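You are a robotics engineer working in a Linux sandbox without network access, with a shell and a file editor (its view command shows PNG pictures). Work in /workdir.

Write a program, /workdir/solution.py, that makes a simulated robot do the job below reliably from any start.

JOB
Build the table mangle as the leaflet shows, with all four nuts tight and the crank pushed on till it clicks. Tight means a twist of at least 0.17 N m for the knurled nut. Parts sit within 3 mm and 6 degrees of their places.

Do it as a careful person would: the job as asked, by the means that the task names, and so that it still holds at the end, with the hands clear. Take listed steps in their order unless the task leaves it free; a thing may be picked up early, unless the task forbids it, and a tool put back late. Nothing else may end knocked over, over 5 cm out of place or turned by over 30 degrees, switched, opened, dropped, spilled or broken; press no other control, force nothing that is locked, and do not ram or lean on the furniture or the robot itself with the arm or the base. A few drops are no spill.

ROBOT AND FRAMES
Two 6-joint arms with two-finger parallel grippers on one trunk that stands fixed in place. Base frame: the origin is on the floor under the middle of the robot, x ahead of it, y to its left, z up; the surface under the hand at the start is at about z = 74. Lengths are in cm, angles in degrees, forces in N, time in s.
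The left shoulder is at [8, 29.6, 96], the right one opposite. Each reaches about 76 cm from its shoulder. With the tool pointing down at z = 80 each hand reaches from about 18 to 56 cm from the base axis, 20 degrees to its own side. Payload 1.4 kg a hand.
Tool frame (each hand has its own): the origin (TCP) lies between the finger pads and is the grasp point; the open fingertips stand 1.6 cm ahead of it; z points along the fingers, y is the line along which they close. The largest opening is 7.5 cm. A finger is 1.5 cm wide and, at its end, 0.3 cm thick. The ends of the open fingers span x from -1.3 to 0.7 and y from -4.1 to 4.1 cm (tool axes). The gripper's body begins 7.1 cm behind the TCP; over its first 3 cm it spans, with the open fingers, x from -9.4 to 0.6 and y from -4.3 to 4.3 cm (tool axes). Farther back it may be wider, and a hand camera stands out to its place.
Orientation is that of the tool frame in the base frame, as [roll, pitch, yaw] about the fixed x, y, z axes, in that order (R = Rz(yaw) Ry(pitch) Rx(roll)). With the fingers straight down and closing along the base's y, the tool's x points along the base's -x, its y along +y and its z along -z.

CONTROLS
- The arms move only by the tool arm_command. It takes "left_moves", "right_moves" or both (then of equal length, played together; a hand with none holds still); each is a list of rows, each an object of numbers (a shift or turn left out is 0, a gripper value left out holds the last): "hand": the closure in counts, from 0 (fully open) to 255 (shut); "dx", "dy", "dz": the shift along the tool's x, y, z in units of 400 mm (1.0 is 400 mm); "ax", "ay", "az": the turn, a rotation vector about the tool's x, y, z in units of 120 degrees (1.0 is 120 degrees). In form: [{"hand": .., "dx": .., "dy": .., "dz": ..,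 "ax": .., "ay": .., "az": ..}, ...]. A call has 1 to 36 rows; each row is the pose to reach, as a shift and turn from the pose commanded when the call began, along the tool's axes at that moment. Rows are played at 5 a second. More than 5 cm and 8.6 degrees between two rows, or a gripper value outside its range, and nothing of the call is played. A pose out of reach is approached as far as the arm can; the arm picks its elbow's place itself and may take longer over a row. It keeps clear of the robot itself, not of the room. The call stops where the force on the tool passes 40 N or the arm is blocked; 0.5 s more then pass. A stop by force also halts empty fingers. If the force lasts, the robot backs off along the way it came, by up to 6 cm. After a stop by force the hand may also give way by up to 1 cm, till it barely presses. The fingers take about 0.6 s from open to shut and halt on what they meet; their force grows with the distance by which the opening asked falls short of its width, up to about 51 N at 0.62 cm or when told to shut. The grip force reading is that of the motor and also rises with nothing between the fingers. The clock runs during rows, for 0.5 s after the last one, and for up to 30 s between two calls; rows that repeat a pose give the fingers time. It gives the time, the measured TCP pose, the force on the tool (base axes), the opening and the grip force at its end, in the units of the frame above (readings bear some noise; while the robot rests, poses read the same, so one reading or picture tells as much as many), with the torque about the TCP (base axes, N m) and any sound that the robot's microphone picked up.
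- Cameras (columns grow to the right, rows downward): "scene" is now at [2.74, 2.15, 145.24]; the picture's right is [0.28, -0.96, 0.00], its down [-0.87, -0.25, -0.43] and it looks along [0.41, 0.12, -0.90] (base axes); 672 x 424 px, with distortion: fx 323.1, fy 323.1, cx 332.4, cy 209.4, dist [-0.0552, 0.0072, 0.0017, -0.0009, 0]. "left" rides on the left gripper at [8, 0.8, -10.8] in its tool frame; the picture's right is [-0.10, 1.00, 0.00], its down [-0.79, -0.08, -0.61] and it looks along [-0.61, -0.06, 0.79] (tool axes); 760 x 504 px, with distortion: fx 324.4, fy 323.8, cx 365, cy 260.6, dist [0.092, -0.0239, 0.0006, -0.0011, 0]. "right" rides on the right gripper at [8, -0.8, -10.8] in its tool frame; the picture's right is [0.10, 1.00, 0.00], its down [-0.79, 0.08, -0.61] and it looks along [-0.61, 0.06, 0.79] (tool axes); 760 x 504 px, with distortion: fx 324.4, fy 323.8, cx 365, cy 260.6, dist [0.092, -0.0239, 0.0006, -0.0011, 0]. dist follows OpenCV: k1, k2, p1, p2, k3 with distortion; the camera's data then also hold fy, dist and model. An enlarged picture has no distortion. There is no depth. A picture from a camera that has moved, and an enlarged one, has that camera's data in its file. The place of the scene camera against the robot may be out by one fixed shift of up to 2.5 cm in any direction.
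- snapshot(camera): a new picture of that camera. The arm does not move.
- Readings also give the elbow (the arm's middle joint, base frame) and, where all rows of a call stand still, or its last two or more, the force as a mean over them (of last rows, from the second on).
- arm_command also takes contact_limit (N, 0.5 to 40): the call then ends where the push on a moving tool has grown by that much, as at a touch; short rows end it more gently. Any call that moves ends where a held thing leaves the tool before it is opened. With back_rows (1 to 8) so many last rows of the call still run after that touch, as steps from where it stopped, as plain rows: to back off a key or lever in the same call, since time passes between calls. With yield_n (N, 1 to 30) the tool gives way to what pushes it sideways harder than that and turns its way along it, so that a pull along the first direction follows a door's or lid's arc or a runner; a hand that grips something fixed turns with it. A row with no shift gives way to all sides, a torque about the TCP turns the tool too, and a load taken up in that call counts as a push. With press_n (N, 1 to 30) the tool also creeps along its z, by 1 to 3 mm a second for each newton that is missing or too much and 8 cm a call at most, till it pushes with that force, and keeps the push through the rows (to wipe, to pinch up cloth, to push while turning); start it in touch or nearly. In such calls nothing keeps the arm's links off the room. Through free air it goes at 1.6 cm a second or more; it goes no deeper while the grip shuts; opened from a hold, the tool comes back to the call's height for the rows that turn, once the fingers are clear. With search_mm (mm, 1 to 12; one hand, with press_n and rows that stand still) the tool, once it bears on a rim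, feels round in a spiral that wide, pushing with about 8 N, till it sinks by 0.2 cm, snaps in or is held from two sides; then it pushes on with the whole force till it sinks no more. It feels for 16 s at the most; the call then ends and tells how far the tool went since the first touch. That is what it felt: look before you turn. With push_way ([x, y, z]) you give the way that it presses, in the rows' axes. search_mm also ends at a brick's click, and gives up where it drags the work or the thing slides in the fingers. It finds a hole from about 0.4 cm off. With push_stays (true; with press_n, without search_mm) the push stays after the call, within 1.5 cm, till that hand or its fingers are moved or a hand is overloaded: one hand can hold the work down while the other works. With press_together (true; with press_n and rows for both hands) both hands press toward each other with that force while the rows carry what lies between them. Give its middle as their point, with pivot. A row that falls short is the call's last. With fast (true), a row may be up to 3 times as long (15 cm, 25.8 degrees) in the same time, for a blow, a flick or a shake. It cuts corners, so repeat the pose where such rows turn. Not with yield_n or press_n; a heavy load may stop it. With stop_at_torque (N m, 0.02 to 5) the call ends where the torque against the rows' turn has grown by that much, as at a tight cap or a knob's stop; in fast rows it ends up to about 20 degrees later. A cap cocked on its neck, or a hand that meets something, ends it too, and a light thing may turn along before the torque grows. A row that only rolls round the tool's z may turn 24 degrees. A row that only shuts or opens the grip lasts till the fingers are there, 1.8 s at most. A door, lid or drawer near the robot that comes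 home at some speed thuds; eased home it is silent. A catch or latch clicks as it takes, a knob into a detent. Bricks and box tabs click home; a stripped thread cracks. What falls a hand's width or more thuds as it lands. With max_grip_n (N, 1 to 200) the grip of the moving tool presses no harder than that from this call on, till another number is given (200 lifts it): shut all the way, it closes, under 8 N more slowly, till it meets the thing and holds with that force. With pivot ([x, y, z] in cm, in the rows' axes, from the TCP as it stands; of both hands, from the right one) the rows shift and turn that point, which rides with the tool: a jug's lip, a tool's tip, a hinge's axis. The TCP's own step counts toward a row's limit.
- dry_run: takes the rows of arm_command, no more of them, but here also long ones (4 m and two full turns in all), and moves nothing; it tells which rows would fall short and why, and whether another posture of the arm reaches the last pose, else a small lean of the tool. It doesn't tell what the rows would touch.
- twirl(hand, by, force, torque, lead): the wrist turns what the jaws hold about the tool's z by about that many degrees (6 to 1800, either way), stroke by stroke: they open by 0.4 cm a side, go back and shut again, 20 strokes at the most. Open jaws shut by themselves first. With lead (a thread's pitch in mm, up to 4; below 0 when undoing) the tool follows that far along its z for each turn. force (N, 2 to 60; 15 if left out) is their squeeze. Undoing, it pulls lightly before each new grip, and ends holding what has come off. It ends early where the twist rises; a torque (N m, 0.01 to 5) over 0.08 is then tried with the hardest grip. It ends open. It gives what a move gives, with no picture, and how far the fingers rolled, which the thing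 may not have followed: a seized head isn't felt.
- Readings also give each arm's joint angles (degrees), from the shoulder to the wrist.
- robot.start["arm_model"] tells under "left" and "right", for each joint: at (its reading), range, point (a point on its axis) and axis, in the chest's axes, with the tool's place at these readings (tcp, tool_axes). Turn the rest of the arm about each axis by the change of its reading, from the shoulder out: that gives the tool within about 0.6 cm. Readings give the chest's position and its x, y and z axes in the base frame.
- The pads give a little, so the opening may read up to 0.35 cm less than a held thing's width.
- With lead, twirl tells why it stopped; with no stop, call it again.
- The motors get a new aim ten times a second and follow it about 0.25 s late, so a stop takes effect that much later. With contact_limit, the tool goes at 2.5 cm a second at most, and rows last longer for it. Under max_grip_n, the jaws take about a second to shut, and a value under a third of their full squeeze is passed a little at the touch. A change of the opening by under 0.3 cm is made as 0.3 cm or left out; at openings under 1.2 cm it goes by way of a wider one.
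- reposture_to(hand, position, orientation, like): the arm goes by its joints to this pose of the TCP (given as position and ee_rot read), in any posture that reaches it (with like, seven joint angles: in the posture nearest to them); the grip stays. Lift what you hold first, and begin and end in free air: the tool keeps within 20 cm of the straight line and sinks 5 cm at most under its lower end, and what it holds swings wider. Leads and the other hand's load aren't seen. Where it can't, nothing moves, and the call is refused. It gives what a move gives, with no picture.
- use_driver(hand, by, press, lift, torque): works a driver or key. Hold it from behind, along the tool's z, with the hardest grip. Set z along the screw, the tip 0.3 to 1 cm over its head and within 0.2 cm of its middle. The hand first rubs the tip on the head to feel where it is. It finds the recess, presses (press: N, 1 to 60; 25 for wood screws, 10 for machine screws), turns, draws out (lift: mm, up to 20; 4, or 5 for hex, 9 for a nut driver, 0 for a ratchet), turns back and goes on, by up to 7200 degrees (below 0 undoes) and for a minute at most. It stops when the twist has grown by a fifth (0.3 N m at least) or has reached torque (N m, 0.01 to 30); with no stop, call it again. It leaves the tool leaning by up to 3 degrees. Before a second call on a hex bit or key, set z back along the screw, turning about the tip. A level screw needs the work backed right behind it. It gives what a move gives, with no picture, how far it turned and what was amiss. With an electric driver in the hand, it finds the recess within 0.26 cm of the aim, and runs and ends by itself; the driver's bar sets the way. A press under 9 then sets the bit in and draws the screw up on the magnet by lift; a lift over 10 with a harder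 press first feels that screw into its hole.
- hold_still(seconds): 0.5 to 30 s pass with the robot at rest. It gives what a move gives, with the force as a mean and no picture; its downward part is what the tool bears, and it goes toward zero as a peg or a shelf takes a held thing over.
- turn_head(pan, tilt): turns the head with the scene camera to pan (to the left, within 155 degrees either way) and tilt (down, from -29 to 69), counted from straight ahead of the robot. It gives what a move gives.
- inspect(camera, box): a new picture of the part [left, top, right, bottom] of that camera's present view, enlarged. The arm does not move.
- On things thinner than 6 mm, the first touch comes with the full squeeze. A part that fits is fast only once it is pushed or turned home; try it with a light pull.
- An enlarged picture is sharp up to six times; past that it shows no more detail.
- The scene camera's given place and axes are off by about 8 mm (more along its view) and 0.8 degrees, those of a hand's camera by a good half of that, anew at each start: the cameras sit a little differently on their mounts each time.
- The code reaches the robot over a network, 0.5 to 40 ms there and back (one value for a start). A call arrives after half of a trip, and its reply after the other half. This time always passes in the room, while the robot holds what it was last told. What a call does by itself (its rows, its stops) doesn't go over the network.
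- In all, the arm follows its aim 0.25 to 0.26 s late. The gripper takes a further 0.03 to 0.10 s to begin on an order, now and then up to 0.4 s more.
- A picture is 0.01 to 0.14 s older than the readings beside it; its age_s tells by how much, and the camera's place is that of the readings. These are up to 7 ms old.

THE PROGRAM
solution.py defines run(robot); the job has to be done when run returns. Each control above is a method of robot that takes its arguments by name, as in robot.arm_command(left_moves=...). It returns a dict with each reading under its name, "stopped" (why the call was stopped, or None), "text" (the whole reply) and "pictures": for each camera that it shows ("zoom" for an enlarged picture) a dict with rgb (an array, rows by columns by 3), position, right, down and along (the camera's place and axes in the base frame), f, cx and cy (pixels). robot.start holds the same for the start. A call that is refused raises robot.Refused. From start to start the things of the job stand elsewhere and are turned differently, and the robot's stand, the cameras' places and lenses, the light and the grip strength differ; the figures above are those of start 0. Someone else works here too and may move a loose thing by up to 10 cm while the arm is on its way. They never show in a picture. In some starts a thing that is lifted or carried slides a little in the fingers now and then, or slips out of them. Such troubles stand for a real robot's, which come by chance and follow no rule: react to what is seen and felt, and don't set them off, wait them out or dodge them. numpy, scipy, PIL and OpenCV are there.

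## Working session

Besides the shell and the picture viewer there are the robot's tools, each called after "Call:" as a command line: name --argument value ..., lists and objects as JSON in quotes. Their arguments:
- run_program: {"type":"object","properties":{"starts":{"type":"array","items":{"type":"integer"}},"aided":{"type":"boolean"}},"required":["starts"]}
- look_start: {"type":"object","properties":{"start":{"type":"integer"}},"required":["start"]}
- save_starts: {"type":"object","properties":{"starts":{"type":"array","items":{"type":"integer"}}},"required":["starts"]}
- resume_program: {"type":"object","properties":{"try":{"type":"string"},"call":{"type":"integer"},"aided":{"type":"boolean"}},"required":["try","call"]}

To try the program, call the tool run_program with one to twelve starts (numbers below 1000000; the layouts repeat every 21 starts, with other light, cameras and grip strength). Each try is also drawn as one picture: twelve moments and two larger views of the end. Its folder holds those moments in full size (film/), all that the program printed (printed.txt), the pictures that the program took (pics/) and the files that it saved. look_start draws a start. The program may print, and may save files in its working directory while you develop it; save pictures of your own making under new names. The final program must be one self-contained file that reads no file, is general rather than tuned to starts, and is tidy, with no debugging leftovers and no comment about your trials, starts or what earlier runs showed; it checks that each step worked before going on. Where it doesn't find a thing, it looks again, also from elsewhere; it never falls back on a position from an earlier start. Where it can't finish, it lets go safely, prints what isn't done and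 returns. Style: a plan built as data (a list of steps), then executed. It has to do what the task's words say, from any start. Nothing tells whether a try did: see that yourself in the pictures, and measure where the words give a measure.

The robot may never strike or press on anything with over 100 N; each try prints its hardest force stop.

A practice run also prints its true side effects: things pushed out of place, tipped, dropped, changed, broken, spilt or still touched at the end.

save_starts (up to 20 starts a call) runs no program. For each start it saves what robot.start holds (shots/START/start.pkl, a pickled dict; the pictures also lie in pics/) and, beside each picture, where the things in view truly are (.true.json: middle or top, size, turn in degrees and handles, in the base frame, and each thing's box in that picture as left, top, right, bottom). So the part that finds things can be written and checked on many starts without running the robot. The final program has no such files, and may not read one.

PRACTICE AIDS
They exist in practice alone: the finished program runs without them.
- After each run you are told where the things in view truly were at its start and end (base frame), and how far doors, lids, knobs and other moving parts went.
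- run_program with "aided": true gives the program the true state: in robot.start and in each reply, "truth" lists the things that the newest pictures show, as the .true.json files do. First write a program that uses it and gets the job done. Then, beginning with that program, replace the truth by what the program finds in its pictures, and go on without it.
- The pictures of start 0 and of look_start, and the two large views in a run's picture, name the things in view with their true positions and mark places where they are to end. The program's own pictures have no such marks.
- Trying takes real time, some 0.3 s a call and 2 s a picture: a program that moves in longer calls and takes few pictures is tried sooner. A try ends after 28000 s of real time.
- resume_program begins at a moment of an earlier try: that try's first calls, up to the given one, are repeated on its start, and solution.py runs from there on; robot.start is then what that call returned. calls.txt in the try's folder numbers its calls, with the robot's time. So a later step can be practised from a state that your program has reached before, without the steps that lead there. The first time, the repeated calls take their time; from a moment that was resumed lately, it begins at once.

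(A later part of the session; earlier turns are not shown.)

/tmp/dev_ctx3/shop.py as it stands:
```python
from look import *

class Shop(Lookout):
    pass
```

Call:
run_program --starts '[8]' --aided true

```text
start 8: the program ran to its end; ended at 262 s after 140 calls; force stops 0; side effects: none; picture: runs/020_start8/film.png
truly, at the start (base frame, cm): mangle frame middle [45.2, 33.2, 84.7], turned -92.0 degrees; drip pan middle [35.7, 79.3, 75.0], turned -73.0 degrees; drive roller middle [42.4, 53.1, 77.4], turned 90.0 degrees; top roller middle [41.0, 61.8, 77.4], turned -90.0 degrees; wooden bearing middle [63.8, 18.1, 75.1], turned -170.0 degrees; brass bearing middle [41.4, -24.0, 76.1], turned 152.0 degrees; coil spring middle [45.2, 5.8, 75.3], turned 93.0 degrees; feed board middle [40.3, -2.7, 74.6], turned -90.0 degrees; wooden bearing middle [27.1, -18.4, 75.1], turned -32.0 degrees; brass bearing middle [59.1, -0.9, 76.1], turned -85.0 degrees; coil spring middle [21.8, 28.4, 75.3], turned -90.0 degrees; feed board middle [50.8, -2.1, 74.6], turned -95.0 degrees; top rail middle [29.1, 29.9, 75.9], turned -87.0 degrees; knurled nut middle [55.0, -6.9, 74.8], turned 68.0 degrees; knurled nut middle [41.8, 14.7, 74.8], turned -166.0 degrees; knurled nut middle [22.5, 13.1, 74.8], turned 1.0 degrees
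truly, at the end (base frame, cm): mangle frame middle [45.2, 33.2, 84.7], turned -92.0 degrees; drip pan middle [45.2, 33.2, 76.6], turned 88.0 degrees; drive roller middle [42.4, 53.1, 77.4], turned 90.0 degrees; top roller middle [41.0, 61.8, 77.4], turned -90.0 degrees; wooden bearing middle [63.8, 18.1, 75.1], turned -170.0 degrees; brass bearing middle [41.4, -24.0, 76.1], turned 152.0 degrees; coil spring middle [45.2, 5.8, 75.3], turned 93.0 degrees; feed board middle [40.3, -2.7, 74.6], turned -90.0 degrees; wooden bearing middle [27.1, -18.4, 75.1], turned -32.0 degrees; brass bearing middle [59.1, -0.9, 76.1], turned -85.0 degrees; coil spring middle [21.8, 28.4, 75.3], turned -90.0 degrees; feed board middle [50.8, -2.1, 74.6], turned -95.0 degrees; top rail middle [29.1, 29.9, 75.9], turned -87.0 degrees; knurled nut middle [55.0, -6.9, 74.8], turned 68.0 degrees; knurled nut middle [41.8, 14.7, 74.8], turned -166.0 degrees; knurled nut middle [22.5, 13.1, 74.8], turned 1.0 degrees
```

```bash
/workdir/L ' (refine|side|frame|held|confirm) '
```

```text
c63 [-.13 .22 .02 2.06 1.13 2.07 .20 .63 .07 .07 .03 -.05 -.24 0 -.22 -.16 .24 -.14 -.20]
c63 [.87 .22 -.40 -.35 1.61 -2.99 -.07 .74 .67 -.15 .20 -.01 -.39 .07 -.22 -.35 -.24 .14 -.26]
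c89 small knu .75 knu .73 woo .67 knu .66 knu .64 woo .61 bra .61 bra .52 spr .45 spr .41 spr .13 spr .10 spr .08 spr .08 spr .06 spr 0 spr 0
c89 missing #18
c89 map errors .8 2.5 1.2 1.3 1.1 .5 .8 .7 .5 .9 1.0 .7 1.1 .9 .9 .8 [.84 -.14 .02]
c90 STATE map t=188 real=213
c90 legs drip pan 2 12.84 left leans 25.12 25.00 [33.83 80.91 75.00] [29.00 77.00 74.00]
c97 gripped drip pan 5.47 20.10 [-.08 -.04 -.13 -.15 -.07 -.20]
c103 legs drip pan 1 1.43 left leans 0 .23 [29.00 77.00 75.00] [44.42 33.50 74.99]
c110 gripped drip pan 5.47 20.60 [-.10 -.01 .09 -.04 -.04 -.11]
c115 align drip pan .37 [-.04 -.21 1.67 -.22 -.68 .39] sag [0 0 -.02 -.02 -.03 -.05]
c118 align drip pan .19 [.07 -.03 .88 -.36 -.75 .03] sag [-.01 0 -.02 -.03 -.08 -.05]
c121 align drip pan .14 [.09 -.06 .79 -.37 -.54 -.03] sag [-.02 .01 .02 .02 -.26 -.08]
c122 lower -.05 [.01 -.03 .31 -.02 .03 -.03] [-2.30 .60 6.10]
c125 align drip pan .78 [.21 .02 1.44 .30 -3.07 -.03] sag [-.03 .03 .15 -.14 -.19 -.12]
c129 align drip pan .26 [-.02 -.03 .97 -.12 .88 0] sag [-.03 .02 .05 -.10 -.33 -.06]
c132 align drip pan .13 [.08 0 .86 -.09 .16 -.06] sag [-.03 .04 .04 -.10 -.26 -.03]
c133 lower -.05 [.08 .01 .24 -.30 .04 .04] [-1.00 .20 7.10]
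c134 lower -.12 [.05 0 .24 -.31 .04 .04] [-1.20 .70 7.00]
c138 fitted drip pan .49 [.06 -.05 .19 -.58 -1.77 -.22] #37
c139   TRUE drip pan [0 0 2.60] 0 tilt 1 [1.40 3.90]
c140 STATE 0 t=262 real=310
c140 TROUBLE no grip is to be had on the wood
c140 TROUBLE no grip is to be had on the wood
c140 TROUBLE no grip is to be had on the wood
c140 TROUBLE no grip is to be had on the wood
c140 TROUBLE no grip is to be had on the wood
c140 TROUBLE no grip is to be had on the wood
c140 Traceback (most recent call last):
  File "solution.py", line 2152, in run
    try: f(robot)
         ~^^^^^^^
  File "solution.py", line 2197, in run
    DEV["shop"]=shop;do_steps(shop,robot,range(11))
                     ~~~~~~~~^^^^^^^^^^^^^^^^^^^^^^
  File "solution.py", line 2180, in do_steps
    else: raise Trouble('gave up')
          ^^^^^^^^^^^^^^^^^^^^^^^^
<run_path>.Trouble: gave up

c140 END real=320
```

```bash
cd /workdir; ls; ls dev runs; wc -l dev/*.py; cat L
```

```text
L
dev
pics
runs
shots
solution.py
start0
dev:
__pycache__
a1.pkl
a1.py
a2.py
a3.pkl
a3.py
a4.py
arm.py
build.py
c1.py
dbg.py
devtools.py
e1.py
e2.py
e3.py
e4.py
e5.py
e6.py
e7.py
ed.py
find.py
frame0.pkl
g1.py
g2.pkl
g2.py
geo.py
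job.py
k0.py
k1.py
kin.py
lib0.py
look.py
m1.py
m2.py
mont.py
old
p1.py
parts.py
parts0.py
q1.py
q2.py
q3.py
q4.py
q5.py
q6.py
q7.py
s1.py
s2.py
s3.py
s4.py
s5.py
s6.py
see.py
shop.py
space.py
t1.py
t2.py
t3.py

runs:
002_start0
003_start0
004_start8
005_start8
006_start8
007_start10
008_start10
009_start10
010_start11
010_start28
010_start7
011_start0
012_start0
013_start21
013_start22
013_start23
013_start24
013_start25
013_start26
013_start27
013_start28
013_start29
013_start30
014_start28
015_start8
016_start8
017_start8
018_start8
019_start8
020_start8
    56 dev/a1.py
    21 dev/a2.py
    13 dev/a3.py
    25 dev/a4.py
   284 dev/arm.py
    19 dev/build.py
    33 dev/c1.py
    81 dev/dbg.py
   105 dev/devtools.py
    18 dev/e1.py
    18 dev/e2.py
    23 dev/e3.py
    14 dev/e4.py
    11 dev/e5.py
    18 dev/e6.py
    30 dev/e7.py
     4 dev/ed.py
   108 dev/find.py
    15 dev/g1.py
    56 dev/g2.py
   428 dev/geo.py
   158 dev/job.py
    20 dev/k0.py
    10 dev/k1.py
   106 dev/kin.py
    99 dev/lib0.py
   219 dev/look.py
    21 dev/m1.py
    13 dev/m2.py
    10 dev/mont.py
    46 dev/p1.py
   161 dev/parts.py
     3 dev/parts0.py
    11 dev/q1.py
    13 dev/q2.py
     8 dev/q3.py
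    28 dev/q4.py
    14 dev/q5.py
    33 dev/q6.py
     6 dev/q7.py
    20 dev/s1.py
     9 dev/s2.py
    22 dev/s3.py
    17 dev/s4.py
    24 dev/s5.py
    10 dev/s6.py
   250 dev/see.py
   252 dev/shop.py
   109 dev/space.py
    15 dev/t1.py
     6 dev/t2.py
    21 dev/t3.py
  3114 total
#!/bin/bash
cd /workdir; d=$(ls -d runs/*|tail -1); cut -c1-${W:-170} $d/log.txt | grep -v -e ' large ' -e ' sight ' | grep -E -v "${1:-XXXX}" | sed 's/-0\.00/0/g; s/0\.00/0/g; s/ 0\./ ./g; s/-0\./-./g; s/\[0\./[./g; s/wooden bearing/wood/; s/brass bearing/brass/; s/knurled nut/nut/'
```

```bash
cd /workdir/dev; cat shop.py job.py
```

```text
from look import *

# ---------------------------------------------------------------- taking and putting

UP = np.array([0., 0, 1])
REGRIP_COST, TIPPED_COST = 6., 1.5


def lean_of(T):
    """How far tools lean forward about their closing line."""
    return np.degrees(np.arctan2(-T[..., 2, 0], -T[..., 2, 2]))


def off_table(T):
    """Tools turned back into the leans that keep the hand off the table."""
    excess = lean_of(T) - np.clip(lean_of(T), -30, 45)
    out = np.array(T)
    out[..., :3, :3] = T[..., :3, :3] @ spin(1, np.radians(excess))
    return out, np.abs(excess)


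def shifted(T, way, lengths):
    """Poses shifted by some lengths along a way."""
    out = np.repeat(np.asarray(T)[None], len(lengths), 0)
    out[..., :3, 3] += np.multiply.outer(lengths, np.broadcast_to(way, T.shape[:-2] + (3,)))
    return out


def over(T, height):
    """The tool's pose above a grip, in the plane of the pads."""
    return shift(*unit(UP - T[2, 1] * T[:3, 1]) * height) @ T


class Station:
    """A pose of a part, and what each turn and grip costs each arm there; infinite where it cannot be used."""

    def __init__(self, kind, T, arms, relief, way=UP, lengths=(0, 1.5, 3.5, 6), spare=None, loose=True, cost=0.):
        self.kind, self.T, self.arms, self.relief = kind, T, arms, relief
        self.openings = np.minimum(FULL_OPENING, kind.widths + (spare or kind.spare))
        tools = T @ kind.turns[:, None] @ kind.grips
        tools, self.tipped = off_table(tools) if loose else (tools, np.zeros(tools.shape[:2]))
        roll, lean = np.abs(tools[..., 2, 1]), np.abs(lean_of(tools))
        self.usable = (self.tipped < (20 if kind.small else 3)) & (roll < 0.55) & (lean < 51)
        self.paths = shifted(tools[self.usable], way, lengths)
        self.paths[..., 2, 3] += self.tipped[self.usable] / 50
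        base = (cost + kind.costs / 2 + (lean / 25) ** 2 + 8 * roll + TIPPED_COST * (self.tipped > 3))[self.usable]
        self.costs, self.checked = np.full((len(arms),) + roll.shape, np.inf), [False] * len(arms)
        for costs, arm in zip(self.costs, arms):
            room = arm.joints(self.paths[[0, -1]])[1].min(0, initial=99)
            costs[self.usable] = np.where(room > 2.5, base + 0.25 * np.maximum(0, 12 - room), np.inf)

    def check(self, k):
        """Rules out the grips with which an arm would touch something."""
        arm, costs = self.arms[k], self.costs[k][self.usable]
        openings = np.broadcast_to(self.openings, self.usable.shape)[self.usable]
        for opening in np.unique(openings):
            index = np.nonzero(np.isfinite(costs) & (openings == opening))[0]
            q = arm.joints(self.paths[:, index])[0]
            for margin, cost in ((0., np.inf), (0.15, 0.5), (0.4, 0.3)):
                costs[index[~arm.free(q, self.relief, opening, margin, shy=False).all(0)]] += cost
        self.costs[k][self.usable], self.checked[k] = costs, True

    def taking(self):
        return np.where(self.tipped > 3, np.inf, self.costs)


def cheapest_legs(start, stops, goals):
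    """Carries (arm's number, grip, from, to) from the start to one of the goals, by way of at most two stops."""
    while True:
        layers, totals = [[start]], []
        lying, back = np.zeros(1), []
        for _ in range(3 if stops else 1):
            held = lying[:, None, None] + np.array([s.taking().min(1) for s in layers[-1]])
            done = held.min(0) + np.array([s.costs.min(1) for s in goals])
            totals.append((done.min(), len(layers), np.unravel_index(np.argmin(done), done.shape)))
            back.append(held.argmin(0))
            if stops:
                put = (held.min(0) + np.array([s.costs.min(1) for s in stops])).reshape(len(stops), -1)
                lying = put.min(1) + REGRIP_COST
                back.append(np.array(np.unravel_index(put.argmin(1), held.shape[1:])).T)
                layers.append(stops)
        total, count, (index, k, g) = min(totals, key=lambda t: t[0])
        if not np.isfinite(total):
            return None, total
        legs, end = [], goals[index]
        for n in reversed(range(count)):
            index = back[2 * n][k, g]
            legs.insert(0, (k, g, layers[n][index], end))
            if n:
                end, (k, g) = stops[index], back[2 * n - 1][index]
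        unchecked = [(s, k) for k, _, *ends in legs for s in ends if not s.checked[k]]
        if not unchecked:
            return legs, total
        unchecked[0][0].check(unchecked[0][1])


class Shop(Lookout):
    """Takes things up and puts them down."""

    def pictured(self, arm, thing, spare):
        return arm.look(apply(thing.T, thing.shape.corners), spare)

    def refine(self, thing, views, spread):
        """Brings the pose of a thing that lies still up to date."""
        steps = np.arange(-2, 3) * spread / 2
        hold = stiffness((spread, spread, 0.2), (1.2, 1.2, 8 * spread + 1), pose(thing.T[:3, :3].T, thing.shape.centre))
        starts = [shift(a, b) @ thing.T for a in steps for b in steps] if spread > 0.3 else [thing.T]
        score, T, _ = best_fit(views, thing.shape, starts, hold, max(0.1, spread / 3), self.cover(thing), 4, 0.04)
        trace('refine', thing.kind.name, score, T[:3, 3] - thing.T[:3, 3], gap(T, thing.T)[1], view=views[0], items=[(thing.shape, T)])  #DEV
        thing.T = T
        return score

    def lose(self, thing, arm):
        """Strikes a thing off the map and looks for it from where an arm stands."""
        self.things.remove(thing)
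        self.seen &= np.linalg.norm((self.grid - thing.centre)[..., :2], axis=-1) > 14 + thing.shape.radius
        self.last_place = thing.centre
        if thing.kind.small:
            arm.open(FULL_OPENING)
            self.take_in(self.scan(arm.look(), self.ground(thing.centre), arm.tint, detail=13),
                         lambda point: self.scan(arm.look(point[None], 3.5), point, arm.tint), 35)

    def confirm(self, arm, thing):
        """Looks closely at a loose thing. Raises Trouble if it does not lie as the map had it."""
        kind, before = thing.kind, thing.T
        view = self.pictured(arm, thing, 2.5)
        scan = self.scan(view, thing.centre, arm.tint, thing, detail=28 if kind.small else 18)
        if kind.small:
            found = self.identify(scan, kind.paint, thing.centre, 1., 4)
            trace('confirm', kind.name, *([found.kind.name, found.score, likeness(kind, found.T, before)] if found else []))  #DEV
            if found and found.score > 0.25:
                thing.score = found.score
                moved = shift(*found.centre - thing.centre) @ before
                if found.kind is not kind or likeness(kind, found.T, moved) > 0.6:
                    self.things[self.things.index(thing)] = found
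                    raise Trouble(f'the {kind.name} lies otherwise than it seemed')
                thing.T = moved
                self.refine(thing, [view], 0.2)
                return
        else:
            self.refine(thing, [view], 1.)
            thing.score = scan.agreement(kind, thing.T, 0.07)[0]
            trace('confirm', kind.name, thing.score)  #DEV
            if thing.score > 0.25:
                if likeness(kind, thing.T, before) > 2.5:
                    raise Trouble(f'the {kind.name} has been moved')
                return
        self.lose(thing, arm)
        raise Trouble(f'the {kind.name} is no longer where it was')

    def check_grip(self, arm):
        """Raises Trouble if the held thing has left the fingers."""
        if arm['width'] < arm.width - 0.6:
            thing, arm.held = arm.held, None
            thing.T = arm.T @ arm.in_hand
            self.lose(thing, arm)
            raise Trouble(f'the {thing.kind.name} has slipped out of the fingers')

    def take(self, arm, thing, grip, width):
        """Grips a thing after looking at it again, and lifts it."""
        kind = thing.kind
        self.go(arm, over(thing.T @ grip, 6), width + kind.spare)
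        self.confirm(arm, thing)
        arm.reach(over(thing.T @ grip, 2.2))
        self.refine(thing, [self.pictured(arm, thing, 0.8)], 0.15)
        arm.reach(thing.T @ grip, 0.7, True)
        arm.close(kind.force)
        trace('gripped', kind.name, arm['width'], arm['finger_force'], untwist(inv(thing.T @ grip) @ arm.T) * UNITS)  #DEV
        if abs(arm['width'] + 0.1 - width) > 0.4:
            arm.open(width + kind.spare)
            arm.move(over(arm.aim, 6))
            raise Trouble(f'the fingers did not close on the {kind.name}')
        slip = untwist(inv(arm.T) @ thing.T @ grip) * (1, 0, 1, 0, 1, 0)
        arm.held, arm.grip, arm.width, arm.in_hand = thing, grip, arm['width'], twist(slip) @ inv(grip)
        arm.move(over(arm.aim, 4), 1.)
        self.check_grip(arm)

    def hold_of(self, arm, slide, swing):
        """What is known of a held thing's pose: the pads fix it but for a slide and a swing between them."""
        return stiffness((slide, 0.04, slide), (0.6, swing, 0.6), inv(arm.in_hand))

    def see_held(self, arm, views, slide):
        """Measures how a thing lies in the fingers."""
        thing, T = arm.held, views[0].tool
        steps = np.arange(-1, 2) if slide > 0.2 else [0]
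        starts = [T @ shift(a * slide, 0, b * slide) @ turn_y(c * 15 * slide) @ arm.in_hand
                  for a in steps for b in steps for c in steps]
        cover = self.cover(thing)
        score, U, _ = best_fit(views, thing.shape, starts, self.hold_of(arm, slide, 20 * slide), max(0.06, slide / 3), cover, 4, 0.035)
        trace('held', thing.kind.name, score, untwist(inv(T) @ U @ arm.grip) * UNITS, view=views[-1], items=[(thing.shape, U), (self.frame.shape, self.frame.T)])  #DEV
        if score > 0.2:
            thing.T, arm.in_hand = U, inv(T) @ U
        return score

    def put(self, arm, T):
        """Sets the held thing down at a pose on the table."""
        thing = arm.held
        for height in (4, 0):
            goal = off_table(T @ inv(arm.in_hand))[0]
            goal = raised(goal, height + TABLE + 0.03 - apply(goal @ arm.in_hand, thing.shape.corners)[:, 2].min())
            if height:
                self.go(arm, goal)
                self.check_grip(arm)
                thing.T = arm.T @ arm.in_hand
                self.see_held(arm, [self.pictured(arm, thing, 1.5)], 0.4)
        arm.reach(goal, 0.8, True)
        thing.T, arm.held = T, None
        arm.open(arm.width + thing.kind.spare)
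        arm.move(over(arm.aim, 6))

    def free_poses(self, thing, keep_off=(), count=420):
        """Poses in which a thing could be set down on bare table within reach, each with a cost."""
        kind, relief = thing.kind, Relief([(t.shape, t.T) for t in self.things if t is not thing] + list(keep_off))
        spots = self.grid[inset(self.outline, self.grid) > 3][::2]
        left, right = (np.interp(np.linalg.norm((spots - foot(side))[:, :2], axis=-1), (19, 25, 45, 56), (0, 1, 1, 0))
                       for side in SIDES)
        spots, ease = spots[left + right > 0], (left + right + 6 * left * right)[left + right > 0]
        lying = [turn_z(yaw) @ rest for rest in kind.stands for yaw in kind.yaws(rest, 30)]
        poses = []
        for R in lying:
            points = spots[:, None] + apply(R, kind.skin[::1 + len(kind.skin) // 90]) * (1, 1, 0)
            room = sum((relief.under(points, margin) < TABLE + 0.05).all(1) for margin in (1.4, 3., 5.))
            weight = ease * room ** 2 * (inset(self.outline, points).min(1) > 1.5)
            for k in np.argsort(self.rng.exponential(size=len(spots)) / (weight + 1e-9))[:min(60, count // len(lying))]:
                if weight[k]:
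                    poses.append((0.4 * (3 - room[k]) + np.linalg.norm(spots[k] - thing.centre) / 80, shift(*spots[k]) @ R))
        return poses

    def bring(self, thing, goals):
        """Gets a thing into a hand with a grip that suits one of some stations, regripping on the table if need be.

        Returns the arm, the station and the pose that the thing is to have there."""
        kind = thing.kind
        for _ in range(4):
            relief = self.relief(thing)
            start = Station(kind, thing.T, self.arms, relief)
            legs, cost = cheapest_legs(start, [], goals)
            if cost > REGRIP_COST + 1:
                stops = [Station(kind, T, self.arms, relief, cost=c) for c, T in self.free_poses(thing)]
                legs, cost = cheapest_legs(start, stops, goals)
            if legs is None:
                raise NoGrip(f'no grip is to be had on the {kind.name}')
            k, g, _, end = legs[0]
            arm, grip, width = self.arms[k], kind.grips[g], kind.widths[g]
            thing.T = thing.T @ kind.turns[np.argmin(start.taking()[k, :, g])]
            T = end.T @ kind.turns[np.argmin(end.costs[k, :, g])]
            trace('legs', kind.name, len(legs), cost, arm.side, 'leans', lean_of(thing.T @ grip), lean_of(T @ grip), thing.centre, T[:3, 3])  #DEV
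            self.take(arm, thing, grip, width)
            if len(legs) == 1:
                return arm, end, T
            self.put(arm, T)
        raise Trouble(f'the {kind.name} does not come to lie as it should')
from shop import *

# ---------------------------------------------------------------- the plan

class Step:
    """One part to fit: its place in the frame, the way that it comes from, and how far out along it the part enters.

    A part is let go at one of its release lengths, with the fingers opened by spare."""

    def __init__(self, kind, place, entry, way=UP, releases=(0.,), spare=1., finish=None):
        self.kind, self.place, self.entry, self.way = kind, place, entry, np.array(way, float)
        self.releases, self.spare, self.finish = releases, spare, finish


ENDS = (CHEEK, -CHEEK)
DRIVE_AXIS, TOP_AXIS = 8.27, 13.27
PLAN = [Step(PAN, shift(z=BASE_TOP), 0.5),
        *[Step(WOOD, shift(x, 0, SLOT_FLOOR), 10.63, releases=(8.4, 9.1)) for x in ENDS],
        Step(DRIVE_ROLLER, shift(z=DRIVE_AXIS), 8.8),
        Step(TOP_ROLLER, shift(z=TOP_AXIS), 3.8),
        *[Step(BRASS, shift(x, 0, 13.72), 2.55, releases=(0., 0.4)) for x in ENDS],
        *[Step(SPRING, shift(x, 0, 16.72), 1.2, spare=0.8) for x in ENDS],
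        Step(RAIL, shift(z=SPACER_TOP), 2.07),
        *[Step(NUT, shift(x, y, 20.12), 1.35, releases=(1.2,), spare=0.8, finish='screw') for x in ENDS for y in (STUD, -STUD)],
        *[Step(BOARD, shift(0, y, BRACKET_TOP), 1.54, spare=0.7) for y in (BOARD_PEG, -BOARD_PEG)],
        Step(CRANK, shift(15.1, 0, DRIVE_AXIS), 2.1, way=(1, 0, 0), finish='click')]
HOVER, BRINK = 1.2, 0.35


# ---------------------------------------------------------------- fitting the parts

class Fitter(Shop):
    """Fits parts into the frame."""

    def see_frame(self, views, spread):
        """Brings the frame's pose up to date as a hand's camera sees it."""
        frame = self.frame
        hold = stiffness((spread, spread, 0.1 + spread / 3), (0.2 + spread, 0.2 + spread, 0.2 + 2 * spread))
        steps = np.arange(-1, 2) * spread if spread > 0.2 else [0]
        starts = [frame.T @ shift(a, b) for a in steps for b in steps]
        score, T, _ = best_fit(views, frame.shape, starts, hold, max(0.07, spread / 2), self.cover(frame), 3, 0.035)
        trace('frame', score, untwist(inv(frame.T) @ T) * UNITS, view=views[0], items=[(frame.shape, T)])  #DEV
        if score > 0.25:
            self.set_frame(T)
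        return score

    def side_view(self, points):
        """A picture from the scene camera, with the camera's pose fitted to the frame."""
        frame = self.frame
        view = self.scene_view(np.vstack([points, apply(frame.T, frame.shape.corners)]), 1.5)
        starts = [frame.T @ shift(a, b) for a in (-0.7, 0, 0.7) for b in (-0.7, 0, 0.7)]
        score, T, _ = best_fit([view], frame.shape, starts, stiffness(0.8, 1.), 0.3, self.cover(frame), 3, 0.05)
        trace('side', score, untwist(inv(frame.T) @ T) * UNITS)  #DEV
        view.T = frame.T @ inv(T) @ view.T
        return [view] if score > 0.3 else []

    def gauge(self, arm, spread):
        """Measures the frame and the held part in the same pictures."""
        thing = arm.held
        thing.T = arm.T @ arm.in_hand
        views = [self.pictured(arm, thing, 2.5)]
        if thing.kind.small and spread > 0.2:
            views.insert(0, arm.look())
        if self.see_frame(views, spread) < 0.25:
            raise Trouble('the frame is not where it was')
        if not thing.kind.small:
            views += self.side_view(apply(thing.T, thing.shape.corners))
        if self.see_held(arm, views, spread) < 0.2:
            raise Trouble(f'the {thing.kind.name} is not to be made out in the fingers')

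    def on_way(self, arm, step, place, length):
        """The pose of the tool with its part some length out from its place."""
        return self.frame.T @ shift(*step.way * length) @ place @ inv(arm.in_hand)

    def length_out(self, arm, step, place):
        return step.way @ (inv(self.frame.T) @ arm.T @ arm.in_hand - place)[:3, 3]

    def align(self, arm, step, place):
        """Brings the held part to the brink of its way in, till the pictures ask for no more change."""
        spread, length = 0.5, step.entry + HOVER
        for _ in range(5):
            before = self.on_way(arm, step, place, length)
            self.gauge(arm, spread)
            distance, angle = gap(before @ arm.in_hand, self.on_way(arm, step, place, length) @ arm.in_hand)
            change = distance + math.radians(angle) * step.kind.shape.radius
            trace('align', step.kind.name, change, untwist(inv(self.frame.T @ place) @ arm.held.T) * UNITS, 'sag', arm.sag * UNITS)  #DEV
            if change > 0.6:
                arm.reach(self.on_way(arm, step, place, length), 0.5)
            settled = spread < 0.2 and change < 0.15
            spread, length = 0.12, step.entry + BRINK
            if settled:
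                break
            arm.reach(self.on_way(arm, step, place, length), 0.3)

    def lower(self, arm, step, place, release):
        """Takes the held part along its way to where it is let go. Returns whether it got there."""
        length, end = step.entry + BRINK, release - 0.12
        while length > end:
            length = max(end, length - (0.9 if length > step.entry - 1 or length < 2 else 2.))
            arm.reach(self.on_way(arm, step, place, length), 0.2 if length > step.entry - 1 else 0.4, True)
            trace('lower', length, untwist(inv(self.frame.T @ place) @ arm.T @ arm.in_hand) * UNITS, np.array(arm['wrist_force']))  #DEV
            if self.length_out(arm, step, place) > max(length, release) + 0.25:
                return False
        return True

    def insert(self, arm, step, place, release):
        """Puts the held part in; where it catches, draws it back and tries a little to one side."""
        self.go(arm, self.on_way(arm, step, place, step.entry + HOVER))
        across = np.linalg.svd([step.way])[2][1:]
        for aside in ((0, 0), (0, 0), (0.12, 0), (-0.12, 0), (0, 0.12), (0, -0.12)):
            self.check_grip(arm)
            aim = shift(*aside @ across) @ place
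            self.align(arm, step, aim)
            if self.lower(arm, step, aim, release):
                return
            arm.reach(self.on_way(arm, step, place, step.entry + HOVER), 0.6)
        raise Trouble(f'the {step.kind.name} does not go in')

    def see_fitted(self, arm, thing, step):
        """Measures where a part has come to sit. Returns its distance and angle from its place."""
        place = thing.place
        views = [arm.look()] + ([self.pictured(arm, thing, 2.)] if thing.kind.small else [])
        self.see_frame(views, 0.3)
        views += self.side_view(apply(thing.T, thing.shape.corners))
        starts = [self.frame.T @ shift(*step.way * length) @ place for length in np.arange(0, step.entry + 0.5, 0.3)]
        score, T, _ = best_fit(views, thing.shape, starts, stiffness(0.2, 2.), 0.1, self.cover(thing), 4, 0.04)
        trace('fitted', thing.kind.name, score, untwist(inv(self.frame.T @ place) @ T) * UNITS, view=views[-1], items=[(thing.shape, T)])  #DEV
        return gap(self.frame.T @ place, T)

    def stations(self, step, relief):
        """The poses at which the part of a step may be let go."""
        return [Station(step.kind, self.frame.T @ shift(*step.way * release) @ step.place, self.arms, relief,
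                        self.frame.T[:3, :3] @ step.way, np.linspace(0, step.entry + HOVER - release, 4), step.spare, False, k)
                for k, release in enumerate(step.releases)]

    def find(self, kind):
        """A loose thing of some kind, looked for if need be."""
        for search in (None, self.survey, lambda: self.sweep([kind], self.last_place)):
            if search:
                search()
            loose = [t for t in self.of_kind(kind) if t.place is None]
            if loose:
                return min(loose, key=lambda t: np.linalg.norm(t.centre - self.frame.centre))
        self.seen[:] = False
        raise Trouble(f'no {kind.name} is to be seen')

    def fit(self, step):
        thing = self.find(step.kind)
        stations = self.stations(step, self.relief(thing))
        arm, station, T = self.bring(thing, stations)
        place = step.place @ inv(station.T) @ T
        self.insert(arm, step, place, step.releases[stations.index(station)])
        if step.finish:
            return arm, place
        arm.open(arm.width + step.spare)
        arm.held, thing.place, thing.T = None, place, self.frame.T @ place
        arm.move(shift(*self.frame.T[:3, :3] @ UP * 3) @ arm.aim, 1.)
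        self.see_fitted(arm, thing, step)
```

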